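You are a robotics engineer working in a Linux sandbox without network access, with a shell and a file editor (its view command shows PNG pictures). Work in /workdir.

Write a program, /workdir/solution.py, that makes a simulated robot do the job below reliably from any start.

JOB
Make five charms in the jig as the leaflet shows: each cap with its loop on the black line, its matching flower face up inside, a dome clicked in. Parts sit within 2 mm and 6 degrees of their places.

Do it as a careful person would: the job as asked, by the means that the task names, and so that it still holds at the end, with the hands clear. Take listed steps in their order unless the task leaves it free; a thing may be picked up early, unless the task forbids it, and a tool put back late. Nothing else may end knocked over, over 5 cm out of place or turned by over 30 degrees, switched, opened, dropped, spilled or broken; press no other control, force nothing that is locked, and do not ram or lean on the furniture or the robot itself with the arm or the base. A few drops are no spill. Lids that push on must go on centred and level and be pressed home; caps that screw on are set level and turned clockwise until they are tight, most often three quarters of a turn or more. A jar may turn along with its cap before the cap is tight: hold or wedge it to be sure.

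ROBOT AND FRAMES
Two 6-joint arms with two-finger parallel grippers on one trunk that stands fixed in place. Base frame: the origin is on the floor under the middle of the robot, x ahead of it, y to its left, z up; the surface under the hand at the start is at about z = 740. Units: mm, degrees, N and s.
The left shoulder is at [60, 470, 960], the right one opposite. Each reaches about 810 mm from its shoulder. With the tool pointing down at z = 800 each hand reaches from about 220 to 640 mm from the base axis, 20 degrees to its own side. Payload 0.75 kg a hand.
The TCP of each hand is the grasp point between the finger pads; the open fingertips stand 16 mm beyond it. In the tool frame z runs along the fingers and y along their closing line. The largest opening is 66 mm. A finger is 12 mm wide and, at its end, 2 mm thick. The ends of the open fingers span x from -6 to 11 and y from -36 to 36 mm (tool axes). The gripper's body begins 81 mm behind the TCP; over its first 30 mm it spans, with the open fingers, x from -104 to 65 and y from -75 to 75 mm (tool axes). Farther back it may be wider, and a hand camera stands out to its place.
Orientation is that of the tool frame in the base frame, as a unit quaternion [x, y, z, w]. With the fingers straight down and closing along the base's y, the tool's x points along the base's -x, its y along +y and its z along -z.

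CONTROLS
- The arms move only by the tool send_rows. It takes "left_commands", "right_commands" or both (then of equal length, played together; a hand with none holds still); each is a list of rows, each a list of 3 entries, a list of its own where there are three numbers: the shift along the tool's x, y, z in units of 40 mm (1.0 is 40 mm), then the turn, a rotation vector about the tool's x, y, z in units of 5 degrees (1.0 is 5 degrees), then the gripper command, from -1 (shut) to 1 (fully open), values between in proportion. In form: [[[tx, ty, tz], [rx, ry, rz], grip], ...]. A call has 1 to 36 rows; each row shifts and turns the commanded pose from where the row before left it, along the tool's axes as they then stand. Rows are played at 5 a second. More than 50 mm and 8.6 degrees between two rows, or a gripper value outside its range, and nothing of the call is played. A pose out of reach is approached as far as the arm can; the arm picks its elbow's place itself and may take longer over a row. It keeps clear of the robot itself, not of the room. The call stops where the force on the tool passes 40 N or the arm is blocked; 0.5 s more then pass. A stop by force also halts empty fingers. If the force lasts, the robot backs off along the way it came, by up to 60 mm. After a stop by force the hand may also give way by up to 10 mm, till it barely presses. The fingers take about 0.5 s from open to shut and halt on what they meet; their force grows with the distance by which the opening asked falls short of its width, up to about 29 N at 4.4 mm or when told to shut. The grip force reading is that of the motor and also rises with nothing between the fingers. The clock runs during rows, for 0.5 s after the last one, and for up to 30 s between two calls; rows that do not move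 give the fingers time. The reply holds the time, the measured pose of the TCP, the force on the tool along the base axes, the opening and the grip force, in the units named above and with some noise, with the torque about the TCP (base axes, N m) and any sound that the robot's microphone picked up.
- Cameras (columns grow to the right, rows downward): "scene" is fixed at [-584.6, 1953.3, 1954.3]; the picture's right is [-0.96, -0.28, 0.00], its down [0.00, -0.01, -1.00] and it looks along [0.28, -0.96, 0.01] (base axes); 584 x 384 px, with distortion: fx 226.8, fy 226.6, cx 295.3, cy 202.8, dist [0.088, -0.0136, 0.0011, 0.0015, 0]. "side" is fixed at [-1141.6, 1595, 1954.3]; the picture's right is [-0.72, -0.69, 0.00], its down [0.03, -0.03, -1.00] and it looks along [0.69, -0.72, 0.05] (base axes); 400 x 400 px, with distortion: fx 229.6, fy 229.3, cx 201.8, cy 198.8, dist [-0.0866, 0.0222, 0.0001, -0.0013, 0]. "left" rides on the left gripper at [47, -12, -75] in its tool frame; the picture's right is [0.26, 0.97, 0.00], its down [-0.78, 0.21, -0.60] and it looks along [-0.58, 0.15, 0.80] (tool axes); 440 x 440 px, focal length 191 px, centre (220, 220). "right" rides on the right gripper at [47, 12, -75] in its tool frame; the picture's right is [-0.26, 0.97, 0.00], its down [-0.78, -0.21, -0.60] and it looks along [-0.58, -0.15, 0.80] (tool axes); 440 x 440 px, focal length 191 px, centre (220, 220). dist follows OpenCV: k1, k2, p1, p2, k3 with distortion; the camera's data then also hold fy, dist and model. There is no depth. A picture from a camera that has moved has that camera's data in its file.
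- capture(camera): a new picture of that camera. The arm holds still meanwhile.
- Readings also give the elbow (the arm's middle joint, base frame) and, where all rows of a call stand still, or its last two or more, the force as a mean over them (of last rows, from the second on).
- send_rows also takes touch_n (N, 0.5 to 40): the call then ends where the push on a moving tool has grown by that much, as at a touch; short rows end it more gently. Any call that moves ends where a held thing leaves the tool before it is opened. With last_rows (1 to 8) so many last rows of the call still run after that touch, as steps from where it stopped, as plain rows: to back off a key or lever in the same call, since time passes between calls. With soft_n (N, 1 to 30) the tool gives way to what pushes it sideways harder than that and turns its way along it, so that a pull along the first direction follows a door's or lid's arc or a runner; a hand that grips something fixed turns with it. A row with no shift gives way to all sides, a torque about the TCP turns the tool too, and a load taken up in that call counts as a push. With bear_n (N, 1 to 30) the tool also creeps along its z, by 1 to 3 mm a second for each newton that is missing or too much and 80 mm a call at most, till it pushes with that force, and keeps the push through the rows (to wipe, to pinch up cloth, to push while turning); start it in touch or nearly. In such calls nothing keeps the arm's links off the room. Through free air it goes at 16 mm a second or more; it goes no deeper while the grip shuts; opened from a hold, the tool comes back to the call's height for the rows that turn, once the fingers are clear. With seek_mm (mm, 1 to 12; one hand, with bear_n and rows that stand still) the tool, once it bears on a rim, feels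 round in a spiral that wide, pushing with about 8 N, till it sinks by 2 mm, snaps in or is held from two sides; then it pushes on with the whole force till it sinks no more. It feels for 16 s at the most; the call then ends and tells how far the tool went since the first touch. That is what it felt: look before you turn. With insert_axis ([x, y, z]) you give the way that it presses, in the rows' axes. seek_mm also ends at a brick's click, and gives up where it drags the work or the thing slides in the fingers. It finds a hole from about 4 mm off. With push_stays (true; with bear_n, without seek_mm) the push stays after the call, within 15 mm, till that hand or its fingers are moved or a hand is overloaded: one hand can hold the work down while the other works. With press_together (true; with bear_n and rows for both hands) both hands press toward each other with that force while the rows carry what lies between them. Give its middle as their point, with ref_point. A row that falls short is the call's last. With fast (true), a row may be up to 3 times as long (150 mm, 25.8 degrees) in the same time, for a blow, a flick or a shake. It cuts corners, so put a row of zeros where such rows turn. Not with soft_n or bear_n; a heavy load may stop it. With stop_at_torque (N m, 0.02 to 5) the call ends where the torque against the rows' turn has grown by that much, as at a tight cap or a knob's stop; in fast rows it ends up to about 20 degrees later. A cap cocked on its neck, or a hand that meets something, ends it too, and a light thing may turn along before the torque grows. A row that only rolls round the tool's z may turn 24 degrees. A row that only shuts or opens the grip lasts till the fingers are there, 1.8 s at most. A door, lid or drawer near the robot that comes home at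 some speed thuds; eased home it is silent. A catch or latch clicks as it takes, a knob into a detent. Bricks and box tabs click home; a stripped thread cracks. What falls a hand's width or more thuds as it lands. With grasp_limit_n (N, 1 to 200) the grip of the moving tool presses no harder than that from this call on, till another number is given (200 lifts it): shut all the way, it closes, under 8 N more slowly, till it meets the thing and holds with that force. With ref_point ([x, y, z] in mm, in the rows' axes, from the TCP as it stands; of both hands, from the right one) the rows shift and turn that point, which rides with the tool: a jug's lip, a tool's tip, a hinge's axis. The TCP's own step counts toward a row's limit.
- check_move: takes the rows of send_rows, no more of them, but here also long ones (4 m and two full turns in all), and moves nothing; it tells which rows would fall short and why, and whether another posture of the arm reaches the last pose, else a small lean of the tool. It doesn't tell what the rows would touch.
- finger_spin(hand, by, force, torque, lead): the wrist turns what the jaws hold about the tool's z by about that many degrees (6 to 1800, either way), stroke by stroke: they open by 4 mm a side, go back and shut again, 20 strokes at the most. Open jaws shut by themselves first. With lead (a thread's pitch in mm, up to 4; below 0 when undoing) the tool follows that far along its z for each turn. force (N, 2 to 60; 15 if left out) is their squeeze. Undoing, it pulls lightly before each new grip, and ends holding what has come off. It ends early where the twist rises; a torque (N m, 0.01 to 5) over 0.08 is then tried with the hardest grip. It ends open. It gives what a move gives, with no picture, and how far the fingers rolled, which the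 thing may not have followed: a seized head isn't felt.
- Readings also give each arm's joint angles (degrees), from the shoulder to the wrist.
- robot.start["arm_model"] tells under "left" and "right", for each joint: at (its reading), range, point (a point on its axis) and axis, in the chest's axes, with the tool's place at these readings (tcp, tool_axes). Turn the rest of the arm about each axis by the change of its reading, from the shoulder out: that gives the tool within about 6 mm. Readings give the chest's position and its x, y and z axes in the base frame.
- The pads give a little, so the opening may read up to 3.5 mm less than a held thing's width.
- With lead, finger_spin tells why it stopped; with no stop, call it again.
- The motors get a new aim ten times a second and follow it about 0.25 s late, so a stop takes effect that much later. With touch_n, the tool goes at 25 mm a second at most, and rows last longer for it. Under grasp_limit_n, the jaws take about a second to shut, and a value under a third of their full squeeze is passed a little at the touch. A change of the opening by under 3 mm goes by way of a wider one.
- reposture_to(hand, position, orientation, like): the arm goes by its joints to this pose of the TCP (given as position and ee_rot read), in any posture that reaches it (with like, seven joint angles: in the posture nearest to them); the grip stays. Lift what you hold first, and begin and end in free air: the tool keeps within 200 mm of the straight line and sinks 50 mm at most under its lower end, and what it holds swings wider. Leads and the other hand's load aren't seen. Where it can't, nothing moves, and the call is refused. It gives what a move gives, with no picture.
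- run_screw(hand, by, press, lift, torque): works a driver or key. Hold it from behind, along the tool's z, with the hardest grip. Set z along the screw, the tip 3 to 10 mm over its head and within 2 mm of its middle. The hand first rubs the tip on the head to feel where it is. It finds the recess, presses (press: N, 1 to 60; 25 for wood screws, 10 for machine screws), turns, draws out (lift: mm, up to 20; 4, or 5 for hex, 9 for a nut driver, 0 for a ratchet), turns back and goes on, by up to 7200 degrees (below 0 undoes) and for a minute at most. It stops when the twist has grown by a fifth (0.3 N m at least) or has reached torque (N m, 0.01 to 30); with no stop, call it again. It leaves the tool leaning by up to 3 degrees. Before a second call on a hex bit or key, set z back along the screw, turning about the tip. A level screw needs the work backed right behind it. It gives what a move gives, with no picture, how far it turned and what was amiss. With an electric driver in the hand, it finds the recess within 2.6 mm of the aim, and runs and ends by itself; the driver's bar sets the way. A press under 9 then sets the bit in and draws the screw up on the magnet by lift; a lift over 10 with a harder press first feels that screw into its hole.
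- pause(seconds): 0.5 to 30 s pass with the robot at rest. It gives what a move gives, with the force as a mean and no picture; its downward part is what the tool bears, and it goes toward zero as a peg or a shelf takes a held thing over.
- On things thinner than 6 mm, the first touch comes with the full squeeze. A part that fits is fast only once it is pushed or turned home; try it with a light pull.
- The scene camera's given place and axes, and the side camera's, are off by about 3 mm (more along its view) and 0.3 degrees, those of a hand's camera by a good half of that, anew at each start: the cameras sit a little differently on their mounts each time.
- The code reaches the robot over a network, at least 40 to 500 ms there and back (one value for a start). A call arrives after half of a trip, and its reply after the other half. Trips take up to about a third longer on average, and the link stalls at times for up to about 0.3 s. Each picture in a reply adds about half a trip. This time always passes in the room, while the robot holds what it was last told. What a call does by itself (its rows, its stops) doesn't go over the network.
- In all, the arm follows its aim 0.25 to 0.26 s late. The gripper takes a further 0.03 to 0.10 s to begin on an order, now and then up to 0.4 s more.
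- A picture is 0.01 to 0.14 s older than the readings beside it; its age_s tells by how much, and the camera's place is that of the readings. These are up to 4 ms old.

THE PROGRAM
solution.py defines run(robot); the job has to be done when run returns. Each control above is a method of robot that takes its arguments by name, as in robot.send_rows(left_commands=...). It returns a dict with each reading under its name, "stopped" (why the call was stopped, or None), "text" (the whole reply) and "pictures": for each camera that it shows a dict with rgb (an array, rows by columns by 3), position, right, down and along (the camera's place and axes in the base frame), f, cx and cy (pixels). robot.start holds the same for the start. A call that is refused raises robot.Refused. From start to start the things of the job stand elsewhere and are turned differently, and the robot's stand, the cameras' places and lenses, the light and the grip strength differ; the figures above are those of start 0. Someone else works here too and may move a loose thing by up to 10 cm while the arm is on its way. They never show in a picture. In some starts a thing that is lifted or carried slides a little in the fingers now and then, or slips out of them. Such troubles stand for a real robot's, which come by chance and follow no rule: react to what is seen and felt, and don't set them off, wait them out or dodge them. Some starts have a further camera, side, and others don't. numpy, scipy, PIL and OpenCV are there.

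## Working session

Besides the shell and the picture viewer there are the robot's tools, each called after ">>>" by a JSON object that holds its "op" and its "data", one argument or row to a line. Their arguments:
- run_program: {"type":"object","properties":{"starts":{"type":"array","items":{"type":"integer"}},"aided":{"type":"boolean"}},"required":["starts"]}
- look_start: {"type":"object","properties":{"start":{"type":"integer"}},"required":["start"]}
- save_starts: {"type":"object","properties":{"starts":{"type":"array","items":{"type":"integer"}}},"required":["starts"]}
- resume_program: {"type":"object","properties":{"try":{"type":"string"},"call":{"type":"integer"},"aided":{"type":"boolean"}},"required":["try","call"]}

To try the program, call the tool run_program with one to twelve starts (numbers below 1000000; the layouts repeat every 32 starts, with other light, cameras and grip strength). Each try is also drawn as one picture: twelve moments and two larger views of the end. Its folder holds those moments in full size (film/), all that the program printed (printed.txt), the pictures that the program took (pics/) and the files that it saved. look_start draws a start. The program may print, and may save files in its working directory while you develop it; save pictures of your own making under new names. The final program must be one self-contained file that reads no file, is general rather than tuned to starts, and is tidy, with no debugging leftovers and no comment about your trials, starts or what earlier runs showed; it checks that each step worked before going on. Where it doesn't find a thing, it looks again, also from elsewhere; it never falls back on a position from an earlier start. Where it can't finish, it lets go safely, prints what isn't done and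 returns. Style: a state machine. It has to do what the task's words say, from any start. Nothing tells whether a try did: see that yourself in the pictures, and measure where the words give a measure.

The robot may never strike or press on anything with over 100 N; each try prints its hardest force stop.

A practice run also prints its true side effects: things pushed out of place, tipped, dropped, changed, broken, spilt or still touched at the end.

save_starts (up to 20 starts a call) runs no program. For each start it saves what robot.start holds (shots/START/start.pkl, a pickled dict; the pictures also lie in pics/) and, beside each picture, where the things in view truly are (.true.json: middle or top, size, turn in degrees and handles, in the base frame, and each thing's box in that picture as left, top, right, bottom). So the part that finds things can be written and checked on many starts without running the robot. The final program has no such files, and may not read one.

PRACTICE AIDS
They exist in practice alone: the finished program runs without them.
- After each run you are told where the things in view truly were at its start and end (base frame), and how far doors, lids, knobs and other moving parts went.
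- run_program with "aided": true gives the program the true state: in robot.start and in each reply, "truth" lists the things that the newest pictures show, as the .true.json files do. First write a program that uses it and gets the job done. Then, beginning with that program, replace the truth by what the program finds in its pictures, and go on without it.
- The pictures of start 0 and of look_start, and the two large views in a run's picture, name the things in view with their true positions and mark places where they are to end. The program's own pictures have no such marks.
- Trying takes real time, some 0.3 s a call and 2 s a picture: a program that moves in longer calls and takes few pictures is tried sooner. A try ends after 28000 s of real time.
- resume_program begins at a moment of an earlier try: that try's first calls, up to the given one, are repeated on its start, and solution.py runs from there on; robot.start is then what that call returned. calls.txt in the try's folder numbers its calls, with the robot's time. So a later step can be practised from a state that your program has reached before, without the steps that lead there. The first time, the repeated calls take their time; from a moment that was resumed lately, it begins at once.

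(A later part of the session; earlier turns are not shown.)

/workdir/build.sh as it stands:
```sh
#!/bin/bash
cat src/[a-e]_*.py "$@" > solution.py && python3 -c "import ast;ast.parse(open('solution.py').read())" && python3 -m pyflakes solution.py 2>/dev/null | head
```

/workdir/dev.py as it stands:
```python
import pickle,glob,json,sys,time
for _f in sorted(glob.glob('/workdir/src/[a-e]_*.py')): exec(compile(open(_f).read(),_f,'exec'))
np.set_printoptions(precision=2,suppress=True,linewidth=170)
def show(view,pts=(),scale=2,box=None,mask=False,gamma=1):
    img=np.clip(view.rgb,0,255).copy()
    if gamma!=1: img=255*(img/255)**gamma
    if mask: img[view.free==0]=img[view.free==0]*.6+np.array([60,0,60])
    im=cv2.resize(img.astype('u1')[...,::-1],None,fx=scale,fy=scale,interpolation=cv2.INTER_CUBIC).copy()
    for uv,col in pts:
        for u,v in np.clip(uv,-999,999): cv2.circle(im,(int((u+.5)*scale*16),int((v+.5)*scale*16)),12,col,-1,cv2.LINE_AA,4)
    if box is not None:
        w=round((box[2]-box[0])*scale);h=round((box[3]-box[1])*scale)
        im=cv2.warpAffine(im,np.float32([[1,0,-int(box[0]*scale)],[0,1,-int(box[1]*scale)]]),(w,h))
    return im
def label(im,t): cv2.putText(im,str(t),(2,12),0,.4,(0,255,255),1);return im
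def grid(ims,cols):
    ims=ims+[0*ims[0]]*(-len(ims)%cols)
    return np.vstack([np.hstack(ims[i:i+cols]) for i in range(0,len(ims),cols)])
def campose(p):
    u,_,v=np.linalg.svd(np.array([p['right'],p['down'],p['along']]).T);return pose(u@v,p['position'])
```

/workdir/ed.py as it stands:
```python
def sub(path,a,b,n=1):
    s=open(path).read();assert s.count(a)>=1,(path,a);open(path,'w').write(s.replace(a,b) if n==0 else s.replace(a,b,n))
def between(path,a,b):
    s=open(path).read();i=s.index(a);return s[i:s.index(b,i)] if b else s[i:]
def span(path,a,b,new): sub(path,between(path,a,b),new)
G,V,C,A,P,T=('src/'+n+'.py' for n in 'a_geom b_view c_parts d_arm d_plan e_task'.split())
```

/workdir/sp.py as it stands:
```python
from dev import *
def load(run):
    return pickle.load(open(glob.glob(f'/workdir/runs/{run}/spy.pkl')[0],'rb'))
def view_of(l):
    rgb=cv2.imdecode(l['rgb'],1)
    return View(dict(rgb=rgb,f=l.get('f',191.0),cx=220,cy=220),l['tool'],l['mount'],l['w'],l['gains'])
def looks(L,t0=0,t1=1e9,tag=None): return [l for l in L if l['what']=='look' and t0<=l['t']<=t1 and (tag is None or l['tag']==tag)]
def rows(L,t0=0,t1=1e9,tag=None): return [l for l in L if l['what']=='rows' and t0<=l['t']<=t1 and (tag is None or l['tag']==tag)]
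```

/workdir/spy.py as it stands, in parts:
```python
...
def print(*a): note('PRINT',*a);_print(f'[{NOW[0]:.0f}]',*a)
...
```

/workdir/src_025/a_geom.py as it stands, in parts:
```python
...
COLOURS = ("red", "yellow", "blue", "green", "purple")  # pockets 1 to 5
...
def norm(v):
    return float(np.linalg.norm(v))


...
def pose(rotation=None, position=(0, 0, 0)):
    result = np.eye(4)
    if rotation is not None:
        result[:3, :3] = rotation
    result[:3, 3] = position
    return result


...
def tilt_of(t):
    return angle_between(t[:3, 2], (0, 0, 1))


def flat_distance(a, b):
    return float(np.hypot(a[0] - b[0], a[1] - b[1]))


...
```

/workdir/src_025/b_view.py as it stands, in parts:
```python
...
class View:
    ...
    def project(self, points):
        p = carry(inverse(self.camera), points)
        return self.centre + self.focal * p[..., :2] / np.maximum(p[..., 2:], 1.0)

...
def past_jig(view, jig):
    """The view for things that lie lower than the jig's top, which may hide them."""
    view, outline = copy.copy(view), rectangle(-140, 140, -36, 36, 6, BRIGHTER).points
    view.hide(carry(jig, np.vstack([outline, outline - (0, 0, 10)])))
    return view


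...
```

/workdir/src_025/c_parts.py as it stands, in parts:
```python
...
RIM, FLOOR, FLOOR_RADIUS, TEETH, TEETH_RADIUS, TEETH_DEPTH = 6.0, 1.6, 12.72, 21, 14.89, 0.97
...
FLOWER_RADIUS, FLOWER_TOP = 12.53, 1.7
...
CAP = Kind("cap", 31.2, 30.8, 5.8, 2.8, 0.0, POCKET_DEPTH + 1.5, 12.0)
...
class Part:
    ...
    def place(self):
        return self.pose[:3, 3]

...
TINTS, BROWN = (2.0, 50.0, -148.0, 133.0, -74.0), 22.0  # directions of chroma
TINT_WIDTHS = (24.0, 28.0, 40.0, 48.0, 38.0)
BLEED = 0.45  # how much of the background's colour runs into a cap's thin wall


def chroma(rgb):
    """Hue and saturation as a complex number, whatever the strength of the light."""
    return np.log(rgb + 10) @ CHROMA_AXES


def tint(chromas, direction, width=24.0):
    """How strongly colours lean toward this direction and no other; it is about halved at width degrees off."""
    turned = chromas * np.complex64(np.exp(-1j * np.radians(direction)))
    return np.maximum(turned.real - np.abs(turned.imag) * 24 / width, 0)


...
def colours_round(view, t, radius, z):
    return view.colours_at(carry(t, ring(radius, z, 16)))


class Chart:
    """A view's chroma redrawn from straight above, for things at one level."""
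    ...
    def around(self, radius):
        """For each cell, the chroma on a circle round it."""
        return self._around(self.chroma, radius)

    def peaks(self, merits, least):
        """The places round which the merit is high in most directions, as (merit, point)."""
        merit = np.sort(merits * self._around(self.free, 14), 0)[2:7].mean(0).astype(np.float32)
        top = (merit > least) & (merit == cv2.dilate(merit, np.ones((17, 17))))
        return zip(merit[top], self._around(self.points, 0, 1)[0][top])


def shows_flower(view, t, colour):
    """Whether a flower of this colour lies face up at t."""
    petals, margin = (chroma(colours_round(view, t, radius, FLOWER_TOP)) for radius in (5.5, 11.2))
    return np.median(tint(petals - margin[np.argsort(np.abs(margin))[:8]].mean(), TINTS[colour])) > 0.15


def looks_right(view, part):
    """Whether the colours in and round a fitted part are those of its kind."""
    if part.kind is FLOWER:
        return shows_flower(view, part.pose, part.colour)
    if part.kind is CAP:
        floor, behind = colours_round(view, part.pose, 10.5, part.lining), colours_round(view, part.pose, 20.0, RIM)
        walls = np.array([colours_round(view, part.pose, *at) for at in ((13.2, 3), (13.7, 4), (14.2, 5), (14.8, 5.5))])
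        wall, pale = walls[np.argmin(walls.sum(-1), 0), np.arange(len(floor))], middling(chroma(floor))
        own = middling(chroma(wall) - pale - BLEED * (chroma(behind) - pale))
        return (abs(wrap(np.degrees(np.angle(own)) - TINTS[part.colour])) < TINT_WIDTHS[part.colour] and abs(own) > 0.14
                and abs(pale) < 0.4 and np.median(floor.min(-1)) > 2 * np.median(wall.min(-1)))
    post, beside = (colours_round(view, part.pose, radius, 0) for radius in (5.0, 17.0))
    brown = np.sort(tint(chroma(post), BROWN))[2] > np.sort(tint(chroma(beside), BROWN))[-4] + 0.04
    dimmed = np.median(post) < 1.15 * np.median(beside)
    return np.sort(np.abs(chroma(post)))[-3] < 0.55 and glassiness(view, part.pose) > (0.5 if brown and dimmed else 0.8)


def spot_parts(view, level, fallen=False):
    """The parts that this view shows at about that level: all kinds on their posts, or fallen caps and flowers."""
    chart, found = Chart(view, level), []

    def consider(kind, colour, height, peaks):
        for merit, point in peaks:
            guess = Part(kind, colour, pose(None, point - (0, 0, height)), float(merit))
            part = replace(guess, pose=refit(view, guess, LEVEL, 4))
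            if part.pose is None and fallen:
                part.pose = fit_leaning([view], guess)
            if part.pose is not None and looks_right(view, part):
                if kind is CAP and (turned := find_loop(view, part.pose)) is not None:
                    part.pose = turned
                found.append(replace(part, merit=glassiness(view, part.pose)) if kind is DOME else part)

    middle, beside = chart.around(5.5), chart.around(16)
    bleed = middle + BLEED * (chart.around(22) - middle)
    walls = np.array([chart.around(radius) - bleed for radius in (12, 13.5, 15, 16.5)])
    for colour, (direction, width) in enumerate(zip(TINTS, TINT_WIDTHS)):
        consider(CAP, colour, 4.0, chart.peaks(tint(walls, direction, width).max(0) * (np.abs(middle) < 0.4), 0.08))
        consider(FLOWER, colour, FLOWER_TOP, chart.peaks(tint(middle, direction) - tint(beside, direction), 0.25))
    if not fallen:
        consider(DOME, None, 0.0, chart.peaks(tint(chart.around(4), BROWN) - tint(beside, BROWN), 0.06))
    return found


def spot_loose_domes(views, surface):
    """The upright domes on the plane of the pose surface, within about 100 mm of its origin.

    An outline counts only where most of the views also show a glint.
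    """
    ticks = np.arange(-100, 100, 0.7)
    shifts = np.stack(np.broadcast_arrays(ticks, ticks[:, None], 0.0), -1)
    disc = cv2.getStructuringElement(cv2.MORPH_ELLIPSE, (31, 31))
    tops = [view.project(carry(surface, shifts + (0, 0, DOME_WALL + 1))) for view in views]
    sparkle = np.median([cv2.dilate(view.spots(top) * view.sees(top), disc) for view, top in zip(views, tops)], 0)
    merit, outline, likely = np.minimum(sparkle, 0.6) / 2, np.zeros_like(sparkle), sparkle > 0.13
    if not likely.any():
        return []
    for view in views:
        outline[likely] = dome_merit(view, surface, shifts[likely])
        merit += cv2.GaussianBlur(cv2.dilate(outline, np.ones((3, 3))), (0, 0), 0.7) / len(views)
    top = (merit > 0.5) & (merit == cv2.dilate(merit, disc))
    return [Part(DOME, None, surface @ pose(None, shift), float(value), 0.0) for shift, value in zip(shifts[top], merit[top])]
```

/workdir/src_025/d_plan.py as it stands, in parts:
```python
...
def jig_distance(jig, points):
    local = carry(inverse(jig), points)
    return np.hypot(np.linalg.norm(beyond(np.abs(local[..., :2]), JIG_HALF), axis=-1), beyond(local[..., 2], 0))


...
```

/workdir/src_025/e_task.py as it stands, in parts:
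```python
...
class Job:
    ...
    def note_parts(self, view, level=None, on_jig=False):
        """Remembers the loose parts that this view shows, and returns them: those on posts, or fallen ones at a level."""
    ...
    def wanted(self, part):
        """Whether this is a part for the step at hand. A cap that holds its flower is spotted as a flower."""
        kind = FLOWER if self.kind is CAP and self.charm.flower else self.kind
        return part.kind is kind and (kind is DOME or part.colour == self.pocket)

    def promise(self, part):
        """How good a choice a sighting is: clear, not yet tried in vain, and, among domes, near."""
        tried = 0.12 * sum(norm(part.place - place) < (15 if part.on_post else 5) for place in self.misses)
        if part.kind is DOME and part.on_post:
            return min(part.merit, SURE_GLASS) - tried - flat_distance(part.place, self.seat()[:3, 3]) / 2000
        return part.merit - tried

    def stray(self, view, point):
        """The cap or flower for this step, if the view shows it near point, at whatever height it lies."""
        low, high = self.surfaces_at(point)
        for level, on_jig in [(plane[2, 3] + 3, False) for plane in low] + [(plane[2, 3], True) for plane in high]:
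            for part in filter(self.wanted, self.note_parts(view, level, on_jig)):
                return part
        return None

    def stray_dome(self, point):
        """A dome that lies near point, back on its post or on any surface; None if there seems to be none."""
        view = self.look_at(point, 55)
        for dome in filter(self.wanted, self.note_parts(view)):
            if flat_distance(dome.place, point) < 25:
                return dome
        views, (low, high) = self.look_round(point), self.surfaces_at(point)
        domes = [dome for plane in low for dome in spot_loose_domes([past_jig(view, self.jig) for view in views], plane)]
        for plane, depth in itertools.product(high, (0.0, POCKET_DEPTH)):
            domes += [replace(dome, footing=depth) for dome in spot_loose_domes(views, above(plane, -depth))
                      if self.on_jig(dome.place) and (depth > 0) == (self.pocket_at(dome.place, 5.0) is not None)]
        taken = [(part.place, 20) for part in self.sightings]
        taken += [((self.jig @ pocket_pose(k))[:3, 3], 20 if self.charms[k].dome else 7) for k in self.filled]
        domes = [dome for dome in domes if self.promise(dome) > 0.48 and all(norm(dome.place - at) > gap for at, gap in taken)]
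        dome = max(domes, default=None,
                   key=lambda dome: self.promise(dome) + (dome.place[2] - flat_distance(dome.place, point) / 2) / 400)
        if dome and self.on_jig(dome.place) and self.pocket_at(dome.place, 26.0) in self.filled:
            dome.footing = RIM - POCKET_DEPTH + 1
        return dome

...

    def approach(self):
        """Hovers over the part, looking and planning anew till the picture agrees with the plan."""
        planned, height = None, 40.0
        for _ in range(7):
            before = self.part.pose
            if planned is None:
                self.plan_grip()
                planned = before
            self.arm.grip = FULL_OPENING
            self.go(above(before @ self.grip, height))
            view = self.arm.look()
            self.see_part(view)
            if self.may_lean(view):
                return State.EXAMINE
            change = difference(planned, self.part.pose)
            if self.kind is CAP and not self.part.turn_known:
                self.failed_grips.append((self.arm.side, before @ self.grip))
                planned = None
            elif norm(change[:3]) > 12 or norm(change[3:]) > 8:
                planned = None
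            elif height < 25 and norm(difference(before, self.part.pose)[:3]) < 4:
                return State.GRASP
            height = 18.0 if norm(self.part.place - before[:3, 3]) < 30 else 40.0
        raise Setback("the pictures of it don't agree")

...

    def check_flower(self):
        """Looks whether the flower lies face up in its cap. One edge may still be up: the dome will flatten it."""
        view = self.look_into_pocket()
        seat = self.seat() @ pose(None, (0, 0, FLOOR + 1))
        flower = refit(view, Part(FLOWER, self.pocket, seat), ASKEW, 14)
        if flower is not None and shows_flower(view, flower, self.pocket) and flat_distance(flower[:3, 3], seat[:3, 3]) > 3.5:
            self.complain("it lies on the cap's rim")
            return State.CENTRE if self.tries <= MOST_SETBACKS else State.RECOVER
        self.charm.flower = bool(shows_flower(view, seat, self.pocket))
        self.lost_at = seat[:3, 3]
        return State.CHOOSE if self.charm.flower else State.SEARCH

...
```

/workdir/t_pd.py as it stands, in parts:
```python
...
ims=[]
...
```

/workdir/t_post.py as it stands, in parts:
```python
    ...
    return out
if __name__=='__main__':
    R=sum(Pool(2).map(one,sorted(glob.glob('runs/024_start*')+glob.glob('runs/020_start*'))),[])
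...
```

View /workdir/v/a.png

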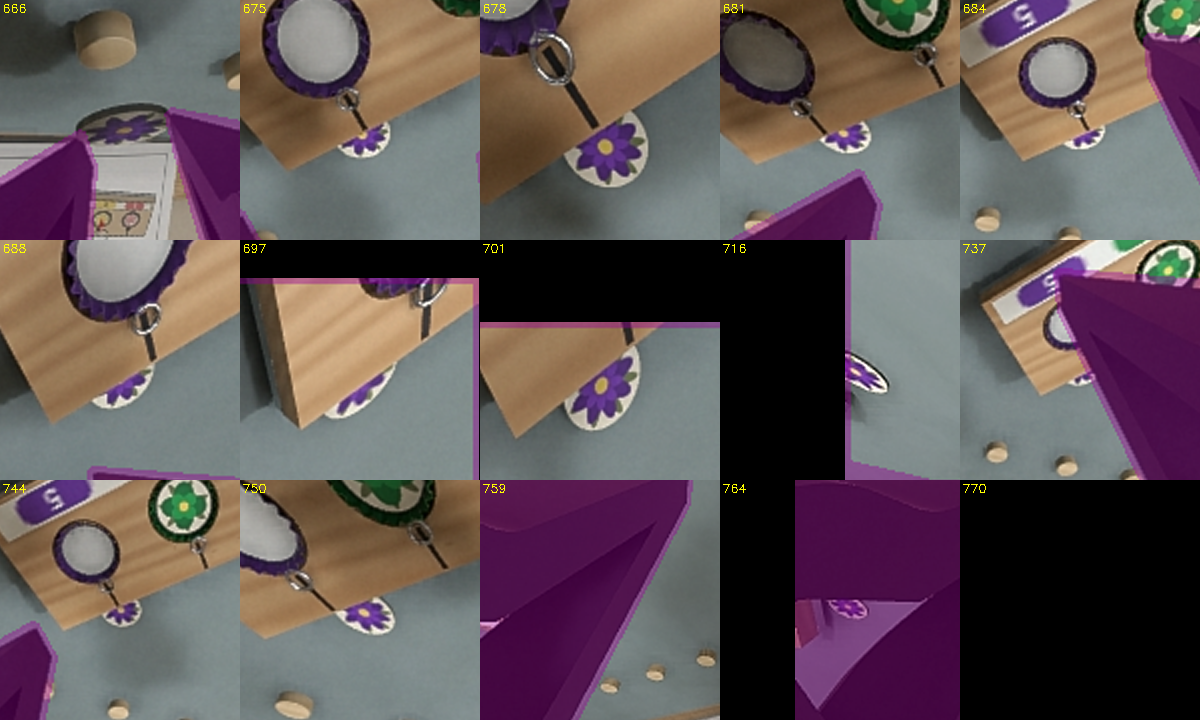

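```bash
cd /workdir && cat > t_x.py <<'EOF'
from sp import *
L=load('025_start229');ims=[]
for t in (675,678,681,688,701,750,828):
    l=looks(L,t-.6,t+.6)[0];v=past_jig(view_of(l),l['jig'])
    for lev in (741,750):
        ch=Chart(v,lev);middle,beside=ch.around(5.5),ch.around(16)
        pk=[(round(float(m),2),p.round()) for m,p in ch.peaks(tint(middle,TINTS[4])-tint(beside,TINTS[4]),0.02) if flat_distance(p,(545,-105))<30]
        print(t,lev,pk,[(p.kind.name,p.colour,p.place.round()) for p in spot_parts(v,lev,True)])
    p=np.array([547,-105,748.]);c=v.project(p);ims.append(label(show(v,[],2,(c[0]-60,c[1]-60,c[0]+60,c[1]+60),mask=True),round(l['t'])))
cv2.imwrite('v/a.png',grid(ims[:15],4))
EOF
python3 t_x.py | cut -c1-200 | head -40; python3 t_pd.py 025_start227,1000,1100 025_start242,800,900 | cut -c1-250; cp v/a.png v/b.png;python3 t_x.py >/dev/null
```

```text
675 741 [(0.04, array([ 553., -100.,  741.]))] []
675 750 [(0.02, array([ 547., -103.,  750.]))] []
678 741 [(0.24, array([ 551., -104.,  741.]))] []
678 750 [(0.22, array([ 547., -106.,  750.]))] []
681 741 [(0.06, array([ 555., -104.,  741.]))] []
681 750 [(0.08, array([ 546., -104.,  750.]))] []
688 741 [(0.02, array([552., -98., 741.]))] []
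688 750 [] []
701 741 [(0.22, array([ 550., -101.,  741.]))] []
701 750 [(0.15, array([ 545., -104.,  750.]))] []
750 741 [(0.16, array([ 555., -106.,  741.]))] []
750 750 [(0.16, array([ 546., -104.,  750.]))] []
828 741 [(0.59, array([ 554., -111.,  741.]))] [('flower', 4, array([ 548., -106.,  746.]))]
828 750 [(0.58, array([ 546., -102.,  750.]))] [('flower', 4, array([ 547., -104.,  747.]))]
025_start227 1026.0 [ 775. -323.  754.] None fit [ 774. -324.  752.] 0.27 brown 0.04 0.09 0.09 1.08 0.15 0.5
025_start242 873.0 [ 578. -302.  757.] ('glass dome', [585.0, -300.0, 761.0], 90.0, 0) fit [ 578. -302.  759.] 1.0 brown 0.2 0.0 0.27 0.68 0.38 0.07
```

View /workdir/v/a.png

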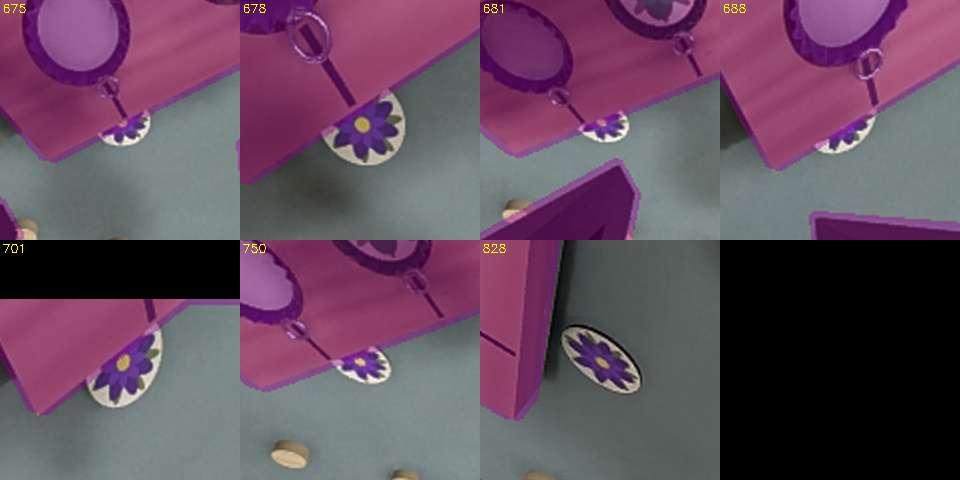

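View /workdir/v/b.png

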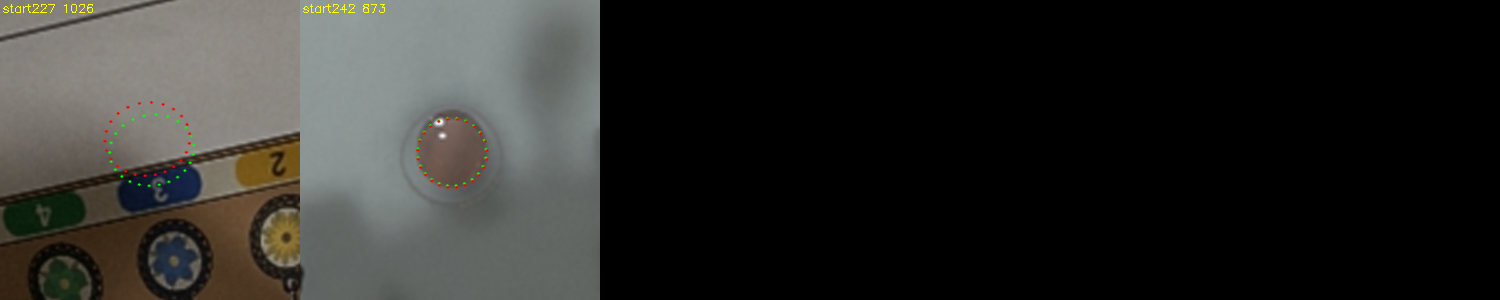

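```bash
cd /workdir && cat > t_fl.py <<'EOF'
from sp import *
from multiprocessing import Pool
import inspect
src=open('src/c_parts.py').read();i=src.index('def spot_parts');j=src.index('def spot_loose_domes')
exec(src[i:j].replace("tint(beside, direction), 0.25))","tint(beside, direction), 0.1))").replace("consider(CAP,","0 and consider(CAP,"))
def one(d):
    L=pickle.load(open(d+'/spy.pkl','rb'));fp=[];off=None;n=0
    for l in [l for l in L if l['what']=='look' and l['tag'] in('approach','search','examine') and l['truth']][::2]:
        J=[x for x in l['truth'] if 'jig' in x[0]]
        if J and l['jig'] is not None:
            o=l['jig'][:3,3]-np.array(J[0][1])-(0,0,10)
            if norm(o)<22: off=o
        if off is None: continue
        v=past_jig(view_of(l),l['jig']);n+=1
        for q in spot_parts(v,751+off[2],True):
            if not any(COLOURS[q.colour]+' flower' in x[0] and flat_distance(q.place,np.array(x[1])+off)<22 for x in l['truth']) and -15<q.place[2]-740<60 and jig_distance(l['jig'],q.place)>3: fp.append((d[5:],round(l['t']),COLOURS[q.colour],q.place.round(0),round(q.merit,2)))
    return n,fp
if __name__=='__main__':
    R=Pool(2).map(one,sorted(glob.glob('runs/025_start*')));print(sum(r[0] for r in R))
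    for r in R:
        for x in r[1]: print(x)
    L=load('025_start229')
    for t in (675,678,681,688,701,750,828):
        l=looks(L,t-.6,t+.6)[0];v=past_jig(view_of(l),l['jig']);print(t,[(p.colour,p.place.round(),round(tilt_of(p.pose))) for p in spot_parts(v,750,True)])
EOF
time python3 t_fl.py | head -50
```

```text
328
('025_start227', 243, 'red', array([ 471., -379.,  746.]), 0.13)
('025_start227', 243, 'red', array([ 467., -312.,  756.]), 0.13)
('025_start227', 303, 'yellow', array([539.,  83., 749.]), 0.18)
('025_start227', 482, 'red', array([ 761., -265.,  746.]), 0.38)
('025_start227', 482, 'red', array([ 777., -259.,  731.]), 0.1)
('025_start227', 482, 'yellow', array([ 785., -356.,  753.]), 0.24)
('025_start227', 482, 'yellow', array([ 761., -283.,  745.]), 0.35)
('025_start227', 533, 'yellow', array([528., 151., 755.]), 0.16)
('025_start227', 547, 'yellow', array([533.,  80., 752.]), 0.25)
('025_start227', 633, 'yellow', array([464.,  60., 750.]), 0.23)
('025_start227', 743, 'red', array([ 537., -327.,  755.]), 0.14)
('025_start227', 743, 'yellow', array([ 585., -184.,  753.]), 0.15)
('025_start227', 864, 'red', array([ 472., -442.,  746.]), 0.14)
('025_start227', 864, 'red', array([ 468., -376.,  756.]), 0.12)
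('025_start227', 864, 'red', array([ 540., -328.,  752.]), 0.14)
('025_start227', 922, 'red', array([ 542., -403.,  745.]), 0.14)
('025_start227', 922, 'red', array([ 463., -377.,  747.]), 0.11)
('025_start227', 972, 'red', array([ 539., -398.,  755.]), 0.14)
('025_start227', 1062, 'red', array([ 472., -441.,  746.]), 0.14)
('025_start229', 77, 'red', array([ 594., -276.,  750.]), 0.13)
('025_start229', 156, 'red', array([ 592., -348.,  757.]), 0.14)
('025_start229', 156, 'red', array([ 592., -278.,  755.]), 0.15)
('025_start229', 197, 'yellow', array([593., 129., 749.]), 0.26)
('025_start229', 298, 'green', array([ 796., -258.,  746.]), 0.11)
('025_start229', 323, 'yellow', array([589., 134., 753.]), 0.25)
('025_start229', 333, 'red', array([ 595., -352.,  749.]), 0.12)
('025_start229', 333, 'red', array([ 525., -330.,  746.]), 0.13)
('025_start229', 333, 'red', array([ 524., -264.,  750.]), 0.13)
('025_start229', 688, 'yellow', array([632., -69., 750.]), 0.22)
('025_start229', 697, 'red', array([ 596., -354.,  745.]), 0.15)
('025_start229', 720, 'yellow', array([640.,  48., 751.]), 0.25)
('025_start229', 732, 'red', array([ 524., -389.,  750.]), 0.13)
('025_start229', 732, 'yellow', array([ 635., -188.,  751.]), 0.15)
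('025_start229', 744, 'red', array([ 527., -271.,  743.]), 0.15)
('025_start229', 759, 'yellow', array([590., 135., 753.]), 0.14)
('025_start229', 781, 'red', array([ 528., -392.,  749.]), 0.12)
('025_start229', 805, 'yellow', array([590., 205., 751.]), 0.2)
('025_start229', 824, 'yellow', array([633.,  43., 752.]), 0.24)
('025_start229', 885, 'red', array([ 524., -328.,  748.]), 0.13)
('025_start229', 885, 'red', array([ 522., -262.,  755.]), 0.13)
('025_start229', 923, 'red', array([ 525., -391.,  747.]), 0.13)
('025_start229', 923, 'red', array([ 522., -325.,  755.]), 0.12)
('025_start229', 958, 'red', array([ 522., -386.,  756.]), 0.13)
('025_start229', 958, 'red', array([ 596., -346.,  750.]), 0.15)
('025_start229', 994, 'red', array([ 591., -348.,  756.]), 0.14)
('025_start231', 86, 'yellow', array([ 775., -237.,  748.]), 0.14)
('025_start231', 86, 'yellow', array([ 782., -234.,  742.]), 0.2)
('025_start231', 454, 'red', array([ 583., -234.,  749.]), 0.16)
('025_start231', 461, 'yellow', array([ 774., -237.,  751.]), 0.13)Exception ignored on flushing sys.stdout:
BrokenPipeError: [Errno 32] Broken pipe

real	1m3.547s
user	1m21.122s
sys	0m3.725s
```

```bash
cd /workdir && cat > t_fl.py <<'EOF'
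from sp import *
from multiprocessing import Pool
src=open('src/c_parts.py').read();i=src.index('def spot_parts');j=src.index('def spot_loose_domes')
exec(src[i:j].replace("tint(beside, direction), 0.25))","tint(beside, direction), 0.1))").replace("consider(CAP,","0 and consider(CAP,"))
def feat(v,t,c):
    P,M=(colours_round(v,t,r,FLOWER_TOP) for r in (5.5,11.2));p,m=chroma(P),chroma(M);k=np.argsort(np.abs(m))[:8]
    return np.median(tint(p-m[k].mean(),TINTS[c])),np.median(M[k].min(-1))/np.median(P.min(-1))
def one(d):
    L=pickle.load(open(d+'/spy.pkl','rb'));fp=[];off=None
    for n,l in enumerate([l for l in L if l['what']=='look' and l['truth']]):
        J=[x for x in l['truth'] if 'jig' in x[0]]
        if J and l['jig'] is not None:
            o=l['jig'][:3,3]-np.array(J[0][1])-(0,0,10)
            if norm(o)<22: off=o
        if off is None: continue
        if l['tag']=='check_flower':
            v=view_of(l);t=l['jig']@l['cap']@pose(None,(0,0,FLOOR+1));fp.append((2,l['pocket'],1,*feat(v,t,l['pocket']),d,l['t']))
        if l['tag'] not in('approach','search','examine') or n%2: continue
        v=past_jig(view_of(l),l['jig'])
        for q in spot_parts(v,751+off[2],True):
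            if q.place[0]>680 or jig_distance(l['jig'],q.place)<3: continue
            real=any(COLOURS[q.colour]+' flower' in x[0] and flat_distance(q.place,np.array(x[1])+off)<22 for x in l['truth'])
            fp.append((int(real),q.colour,q.merit,*feat(v,q.pose,q.colour),d,l['t']))
    return fp
if __name__=='__main__':
    R=sum(Pool(2).map(one,sorted(glob.glob('runs/02[45]_start*'))),[]);A=np.array([r[:5] for r in R]);pickle.dump(R,open('fl.pkl','wb'))
    for c in range(5):
        for k in (0,1,2):
            m=(A[:,0]==k)&(A[:,1]==c)
            if m.any(): print(COLOURS[c],('false','real','incap')[k],m.sum(),*(np.percentile(A[m,i],[0,5,50,95,100]) for i in (2,3,4)))
EOF
time python3 t_fl.py
```

```text
red false 180 [0.1  0.11 0.14 0.17 0.25] [0.15 0.15 0.17 0.22 0.28] [0.97 1.26 1.58 1.84 2.48]
red real 41 [0.23 1.06 1.14 1.23 1.25] [0.82 0.88 0.97 1.05 1.07] [2.99 3.12 4.36 5.56 5.78]
red incap 24 [1. 1. 1. 1. 1.] [0.42 0.48 0.96 1.05 1.05] [1.94 2.14 3.94 6.21 6.81]
yellow false 34 [0.11 0.11 0.2  0.27 0.28] [0.15 0.15 0.16 0.2  0.21] [0.19 0.22 0.86 1.22 1.55]
yellow real 101 [0.12 0.24 1.17 1.47 1.63] [0.47 0.66 1.11 1.32 1.37] [1.8  2.15 4.22 6.13 7.21]
yellow incap 24 [1. 1. 1. 1. 1.] [1.06 1.11 1.2  1.34 1.37] [3.72 4.43 5.36 7.33 7.64]
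blue real 102 [0.13 0.36 0.83 1.01 1.05] [0.64 0.84 1.   1.16 1.22] [3.05 3.27 4.51 5.99 6.4 ]
blue incap 24 [1. 1. 1. 1. 1.] [0.71 0.82 0.99 1.11 1.11] [3.   3.11 5.25 6.83 7.59]
green real 91 [0.13 0.21 0.67 0.73 0.78] [0.23 0.42 0.6  0.66 0.7 ] [2.17 2.92 4.3  5.17 6.82]
green incap 24 [1. 1. 1. 1. 1.] [0.23 0.26 0.46 0.6  0.6 ] [1.7  1.77 2.96 4.8  5.94]
purple real 101 [0.1  0.2  0.54 0.64 0.67] [0.26 0.39 0.57 0.64 0.72] [1.84 2.44 3.39 4.18 4.77]
purple incap 24 [1. 1. 1. 1. 1.] [0.26 0.27 0.54 0.63 0.63] [1.89 1.9  3.42 4.27 4.36]
real	1m45.578s
user	2m22.159s
sys	0m6.192s
```

```bash
cd /workdir && cat > e1.py <<'EOF'
from ed import *
sub(C,"TINT_WIDTHS = (24.0, 28.0, 40.0, 48.0, 38.0)\n","TINT_WIDTHS = (24.0, 28.0, 40.0, 48.0, 38.0)\nPETAL_TINTS = (0.32, 0.32, 0.15, 0.15, 0.15)  # at least; the wooden posts are a little red and yellow too\n")
sub(C,"def shows_flower(view, t, colour):","def shows_flower(view, t, colour, least=0.15):")
sub(C,".mean(), TINTS[colour])) > 0.15",".mean(), TINTS[colour])) > least")
sub(C,"return shows_flower(view, part.pose, part.colour)","return shows_flower(view, part.pose, part.colour, PETAL_TINTS[part.colour])")
sub(C,"for colour, (direction, width) in enumerate(zip(TINTS, TINT_WIDTHS)):","for colour, (direction, width, least) in enumerate(zip(TINTS, TINT_WIDTHS, PETAL_TINTS)):")
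sub(C,"tint(beside, direction), 0.25))","tint(beside, direction), 0.7 * least))")
span(T,"        for level, on_jig in [(plane[2, 3] + 3","    def stray_dome",'''        levels = [(plane[2, 3] + 3, False) for plane in low] + [(plane[2, 3], True) for plane in high]
        parts = [part for level, on_jig in levels for part in self.note_parts(view, level, on_jig) if self.wanted(part)]
        return max((part for part in parts if self.promise(part) > 0), key=self.promise, default=None)

''')
EOF
python3 e1.py; sed -n '/def stray(/,/def stray_dome/p' src/e_task.py
```

```text
    def stray(self, view, point):
        """The cap or flower for this step, if the view shows it near point, at whatever height it lies."""
        low, high = self.surfaces_at(point)
        levels = [(plane[2, 3] + 3, False) for plane in low] + [(plane[2, 3], True) for plane in high]
        parts = [part for level, on_jig in levels for part in self.note_parts(view, level, on_jig) if self.wanted(part)]
        return max((part for part in parts if self.promise(part) > 0), key=self.promise, default=None)

    def stray_dome(self, point):
```

```bash
cd /workdir && cat hook_slip.py t_sl.py; python3 t_sl.py 025 2>&1 | cut -c1-200 | tail -12; python3 t_sl.py 024 2>&1 | cut -c1-200 | tail
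```

```text
# ---- development: lets parts fall on the way
MOST_SETBACKS=5
_carryH=Job.carry;PLAN={}
def _carryH1(j):
    if not PLAN:
        PLAN['rng']=rng=np.random.default_rng(int(abs(j.robot.start['left_position'][0])*10))
        for kind,n in (('cap',1),('flower',2),('dome',2)):
            for k in rng.choice(5,n,replace=False): PLAN[int(k),kind]=True
    rng=PLAN['rng']
    if PLAN.pop((j.pocket,j.kind.name),False):
        TAG[0]='drop';arm=j.arm;here=arm.tip;seat=j.seat()[:3,3];d=flat_distance(here,seat)
        s=rng.uniform(6,16)/d if rng.random()<.4 else rng.uniform(0,1.05)
        p=here+s*(seat-here);p[2]=max(j.safe_level,here[2]) if s*d>16 else here[2]
        j.go(within_reach(arm.side,shifted(arm.tool,p-here),585.))
        arm.set_grip(FULL_OPENING);arm.set_grip(0)
        raise Setback(f'DROP {arm.tip.round(0)}')
    return _carryH(j)
Job.carry=_carryH1
from sp import *
for d in sorted(glob.glob('runs/0[12]*_start*')):
    try: L=pickle.load(open(d+'/spy.pkl','rb'))
    except Exception: continue
    n=0
    for i,l in enumerate(L):
        if l['what']=='note' and l['text'].startswith('> grasp'): n+=1;what=l['text'][8:]
        if l['what']=='rows' and l['stopped'] and 'left the tool' in l['stopped']:
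            col,kind=what.split();nm={'cap':col+' charm cap','flower':col,'dome':'dome'}[kind];tip=tip_of(l['tool'])
            found=None
            for m in L[i+1:]:
                if m['what']=='look' and m.get('truth'):
                    c=[x for x in m['truth'] if nm in x[0] and (kind!='flower' or 'disc' in x[0])]
                    if c: found=min(c,key=lambda x:flat_distance(x[1],tip));break
            print(d[5:],'grasp#',n,what,l['tag'],'tip',tip.round(0),'->',None if not found else (np.array(found[1]).round(0),found[3]))
020_start98 grasp# 14 purple flower carry tip [460.  54. 798.] -> (array([456.,  49., 750.]), 0)
022_start181 grasp# 1 red cap carry tip [482. 149. 802.] -> (array([517., 156., 752.]), 0)
023_start160 grasp# 16 green flower carry tip [414.  49. 796.] -> (array([422.,  49., 772.]), 3)
023_start175 grasp# 24 yellow dome grasp tip [530. -28. 781.] -> (array([ 330., -138.,  768.]), 3)
023_start175 grasp# 30 purple dome grasp tip [535. -40. 779.] -> (array([507., -29., 773.]), 3)
023_start181 grasp# 1 red cap carry tip [505. 163. 801.] -> (array([510., 180., 754.]), 6)
023_start181 grasp# 2 red cap carry tip [421. 125. 800.] -> (array([434., 139., 752.]), 0)
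023_start181 grasp# 8 blue cap carry tip [472. 135. 796.] -> (array([484., 155., 756.]), 23)
023_start187 grasp# 17 purple flower carry tip [ 406. -209.  809.] -> (array([ 407., -205.,  770.]), 8)
024_start194 grasp# 7 blue cap carry tip [448.  97. 789.] -> (array([460., 108., 752.]), 0)
025_start229 grasp# 15 purple flower carry tip [ 537. -108.  797.] -> (array([ 542., -107.,  750.]), 0)
025_start236 grasp# 9 purple cap carry tip [474. 168. 794.] -> (array([480., 172., 752.]), 0)
023_start160 grasp# 16 green flower carry tip [414.  49. 796.] -> (array([422.,  49., 772.]), 3)
023_start175 grasp# 24 yellow dome grasp tip [530. -28. 781.] -> (array([ 330., -138.,  768.]), 3)
023_start175 grasp# 30 purple dome grasp tip [535. -40. 779.] -> (array([507., -29., 773.]), 3)
023_start181 grasp# 1 red cap carry tip [505. 163. 801.] -> (array([510., 180., 754.]), 6)
023_start181 grasp# 2 red cap carry tip [421. 125. 800.] -> (array([434., 139., 752.]), 0)
023_start181 grasp# 8 blue cap carry tip [472. 135. 796.] -> (array([484., 155., 756.]), 23)
023_start187 grasp# 17 purple flower carry tip [ 406. -209.  809.] -> (array([ 407., -205.,  770.]), 8)
024_start194 grasp# 7 blue cap carry tip [448.  97. 789.] -> (array([460., 108., 752.]), 0)
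025_start229 grasp# 15 purple flower carry tip [ 537. -108.  797.] -> (array([ 542., -107.,  750.]), 0)
025_start236 grasp# 9 purple cap carry tip [474. 168. 794.] -> (array([480., 172., 752.]), 0)
```

```bash
cd /workdir && ./build.sh spy.py hook_slip.py && python3 -c "import ast;ast.parse(open('solution.py').read())"
```

```text
(no output)
```

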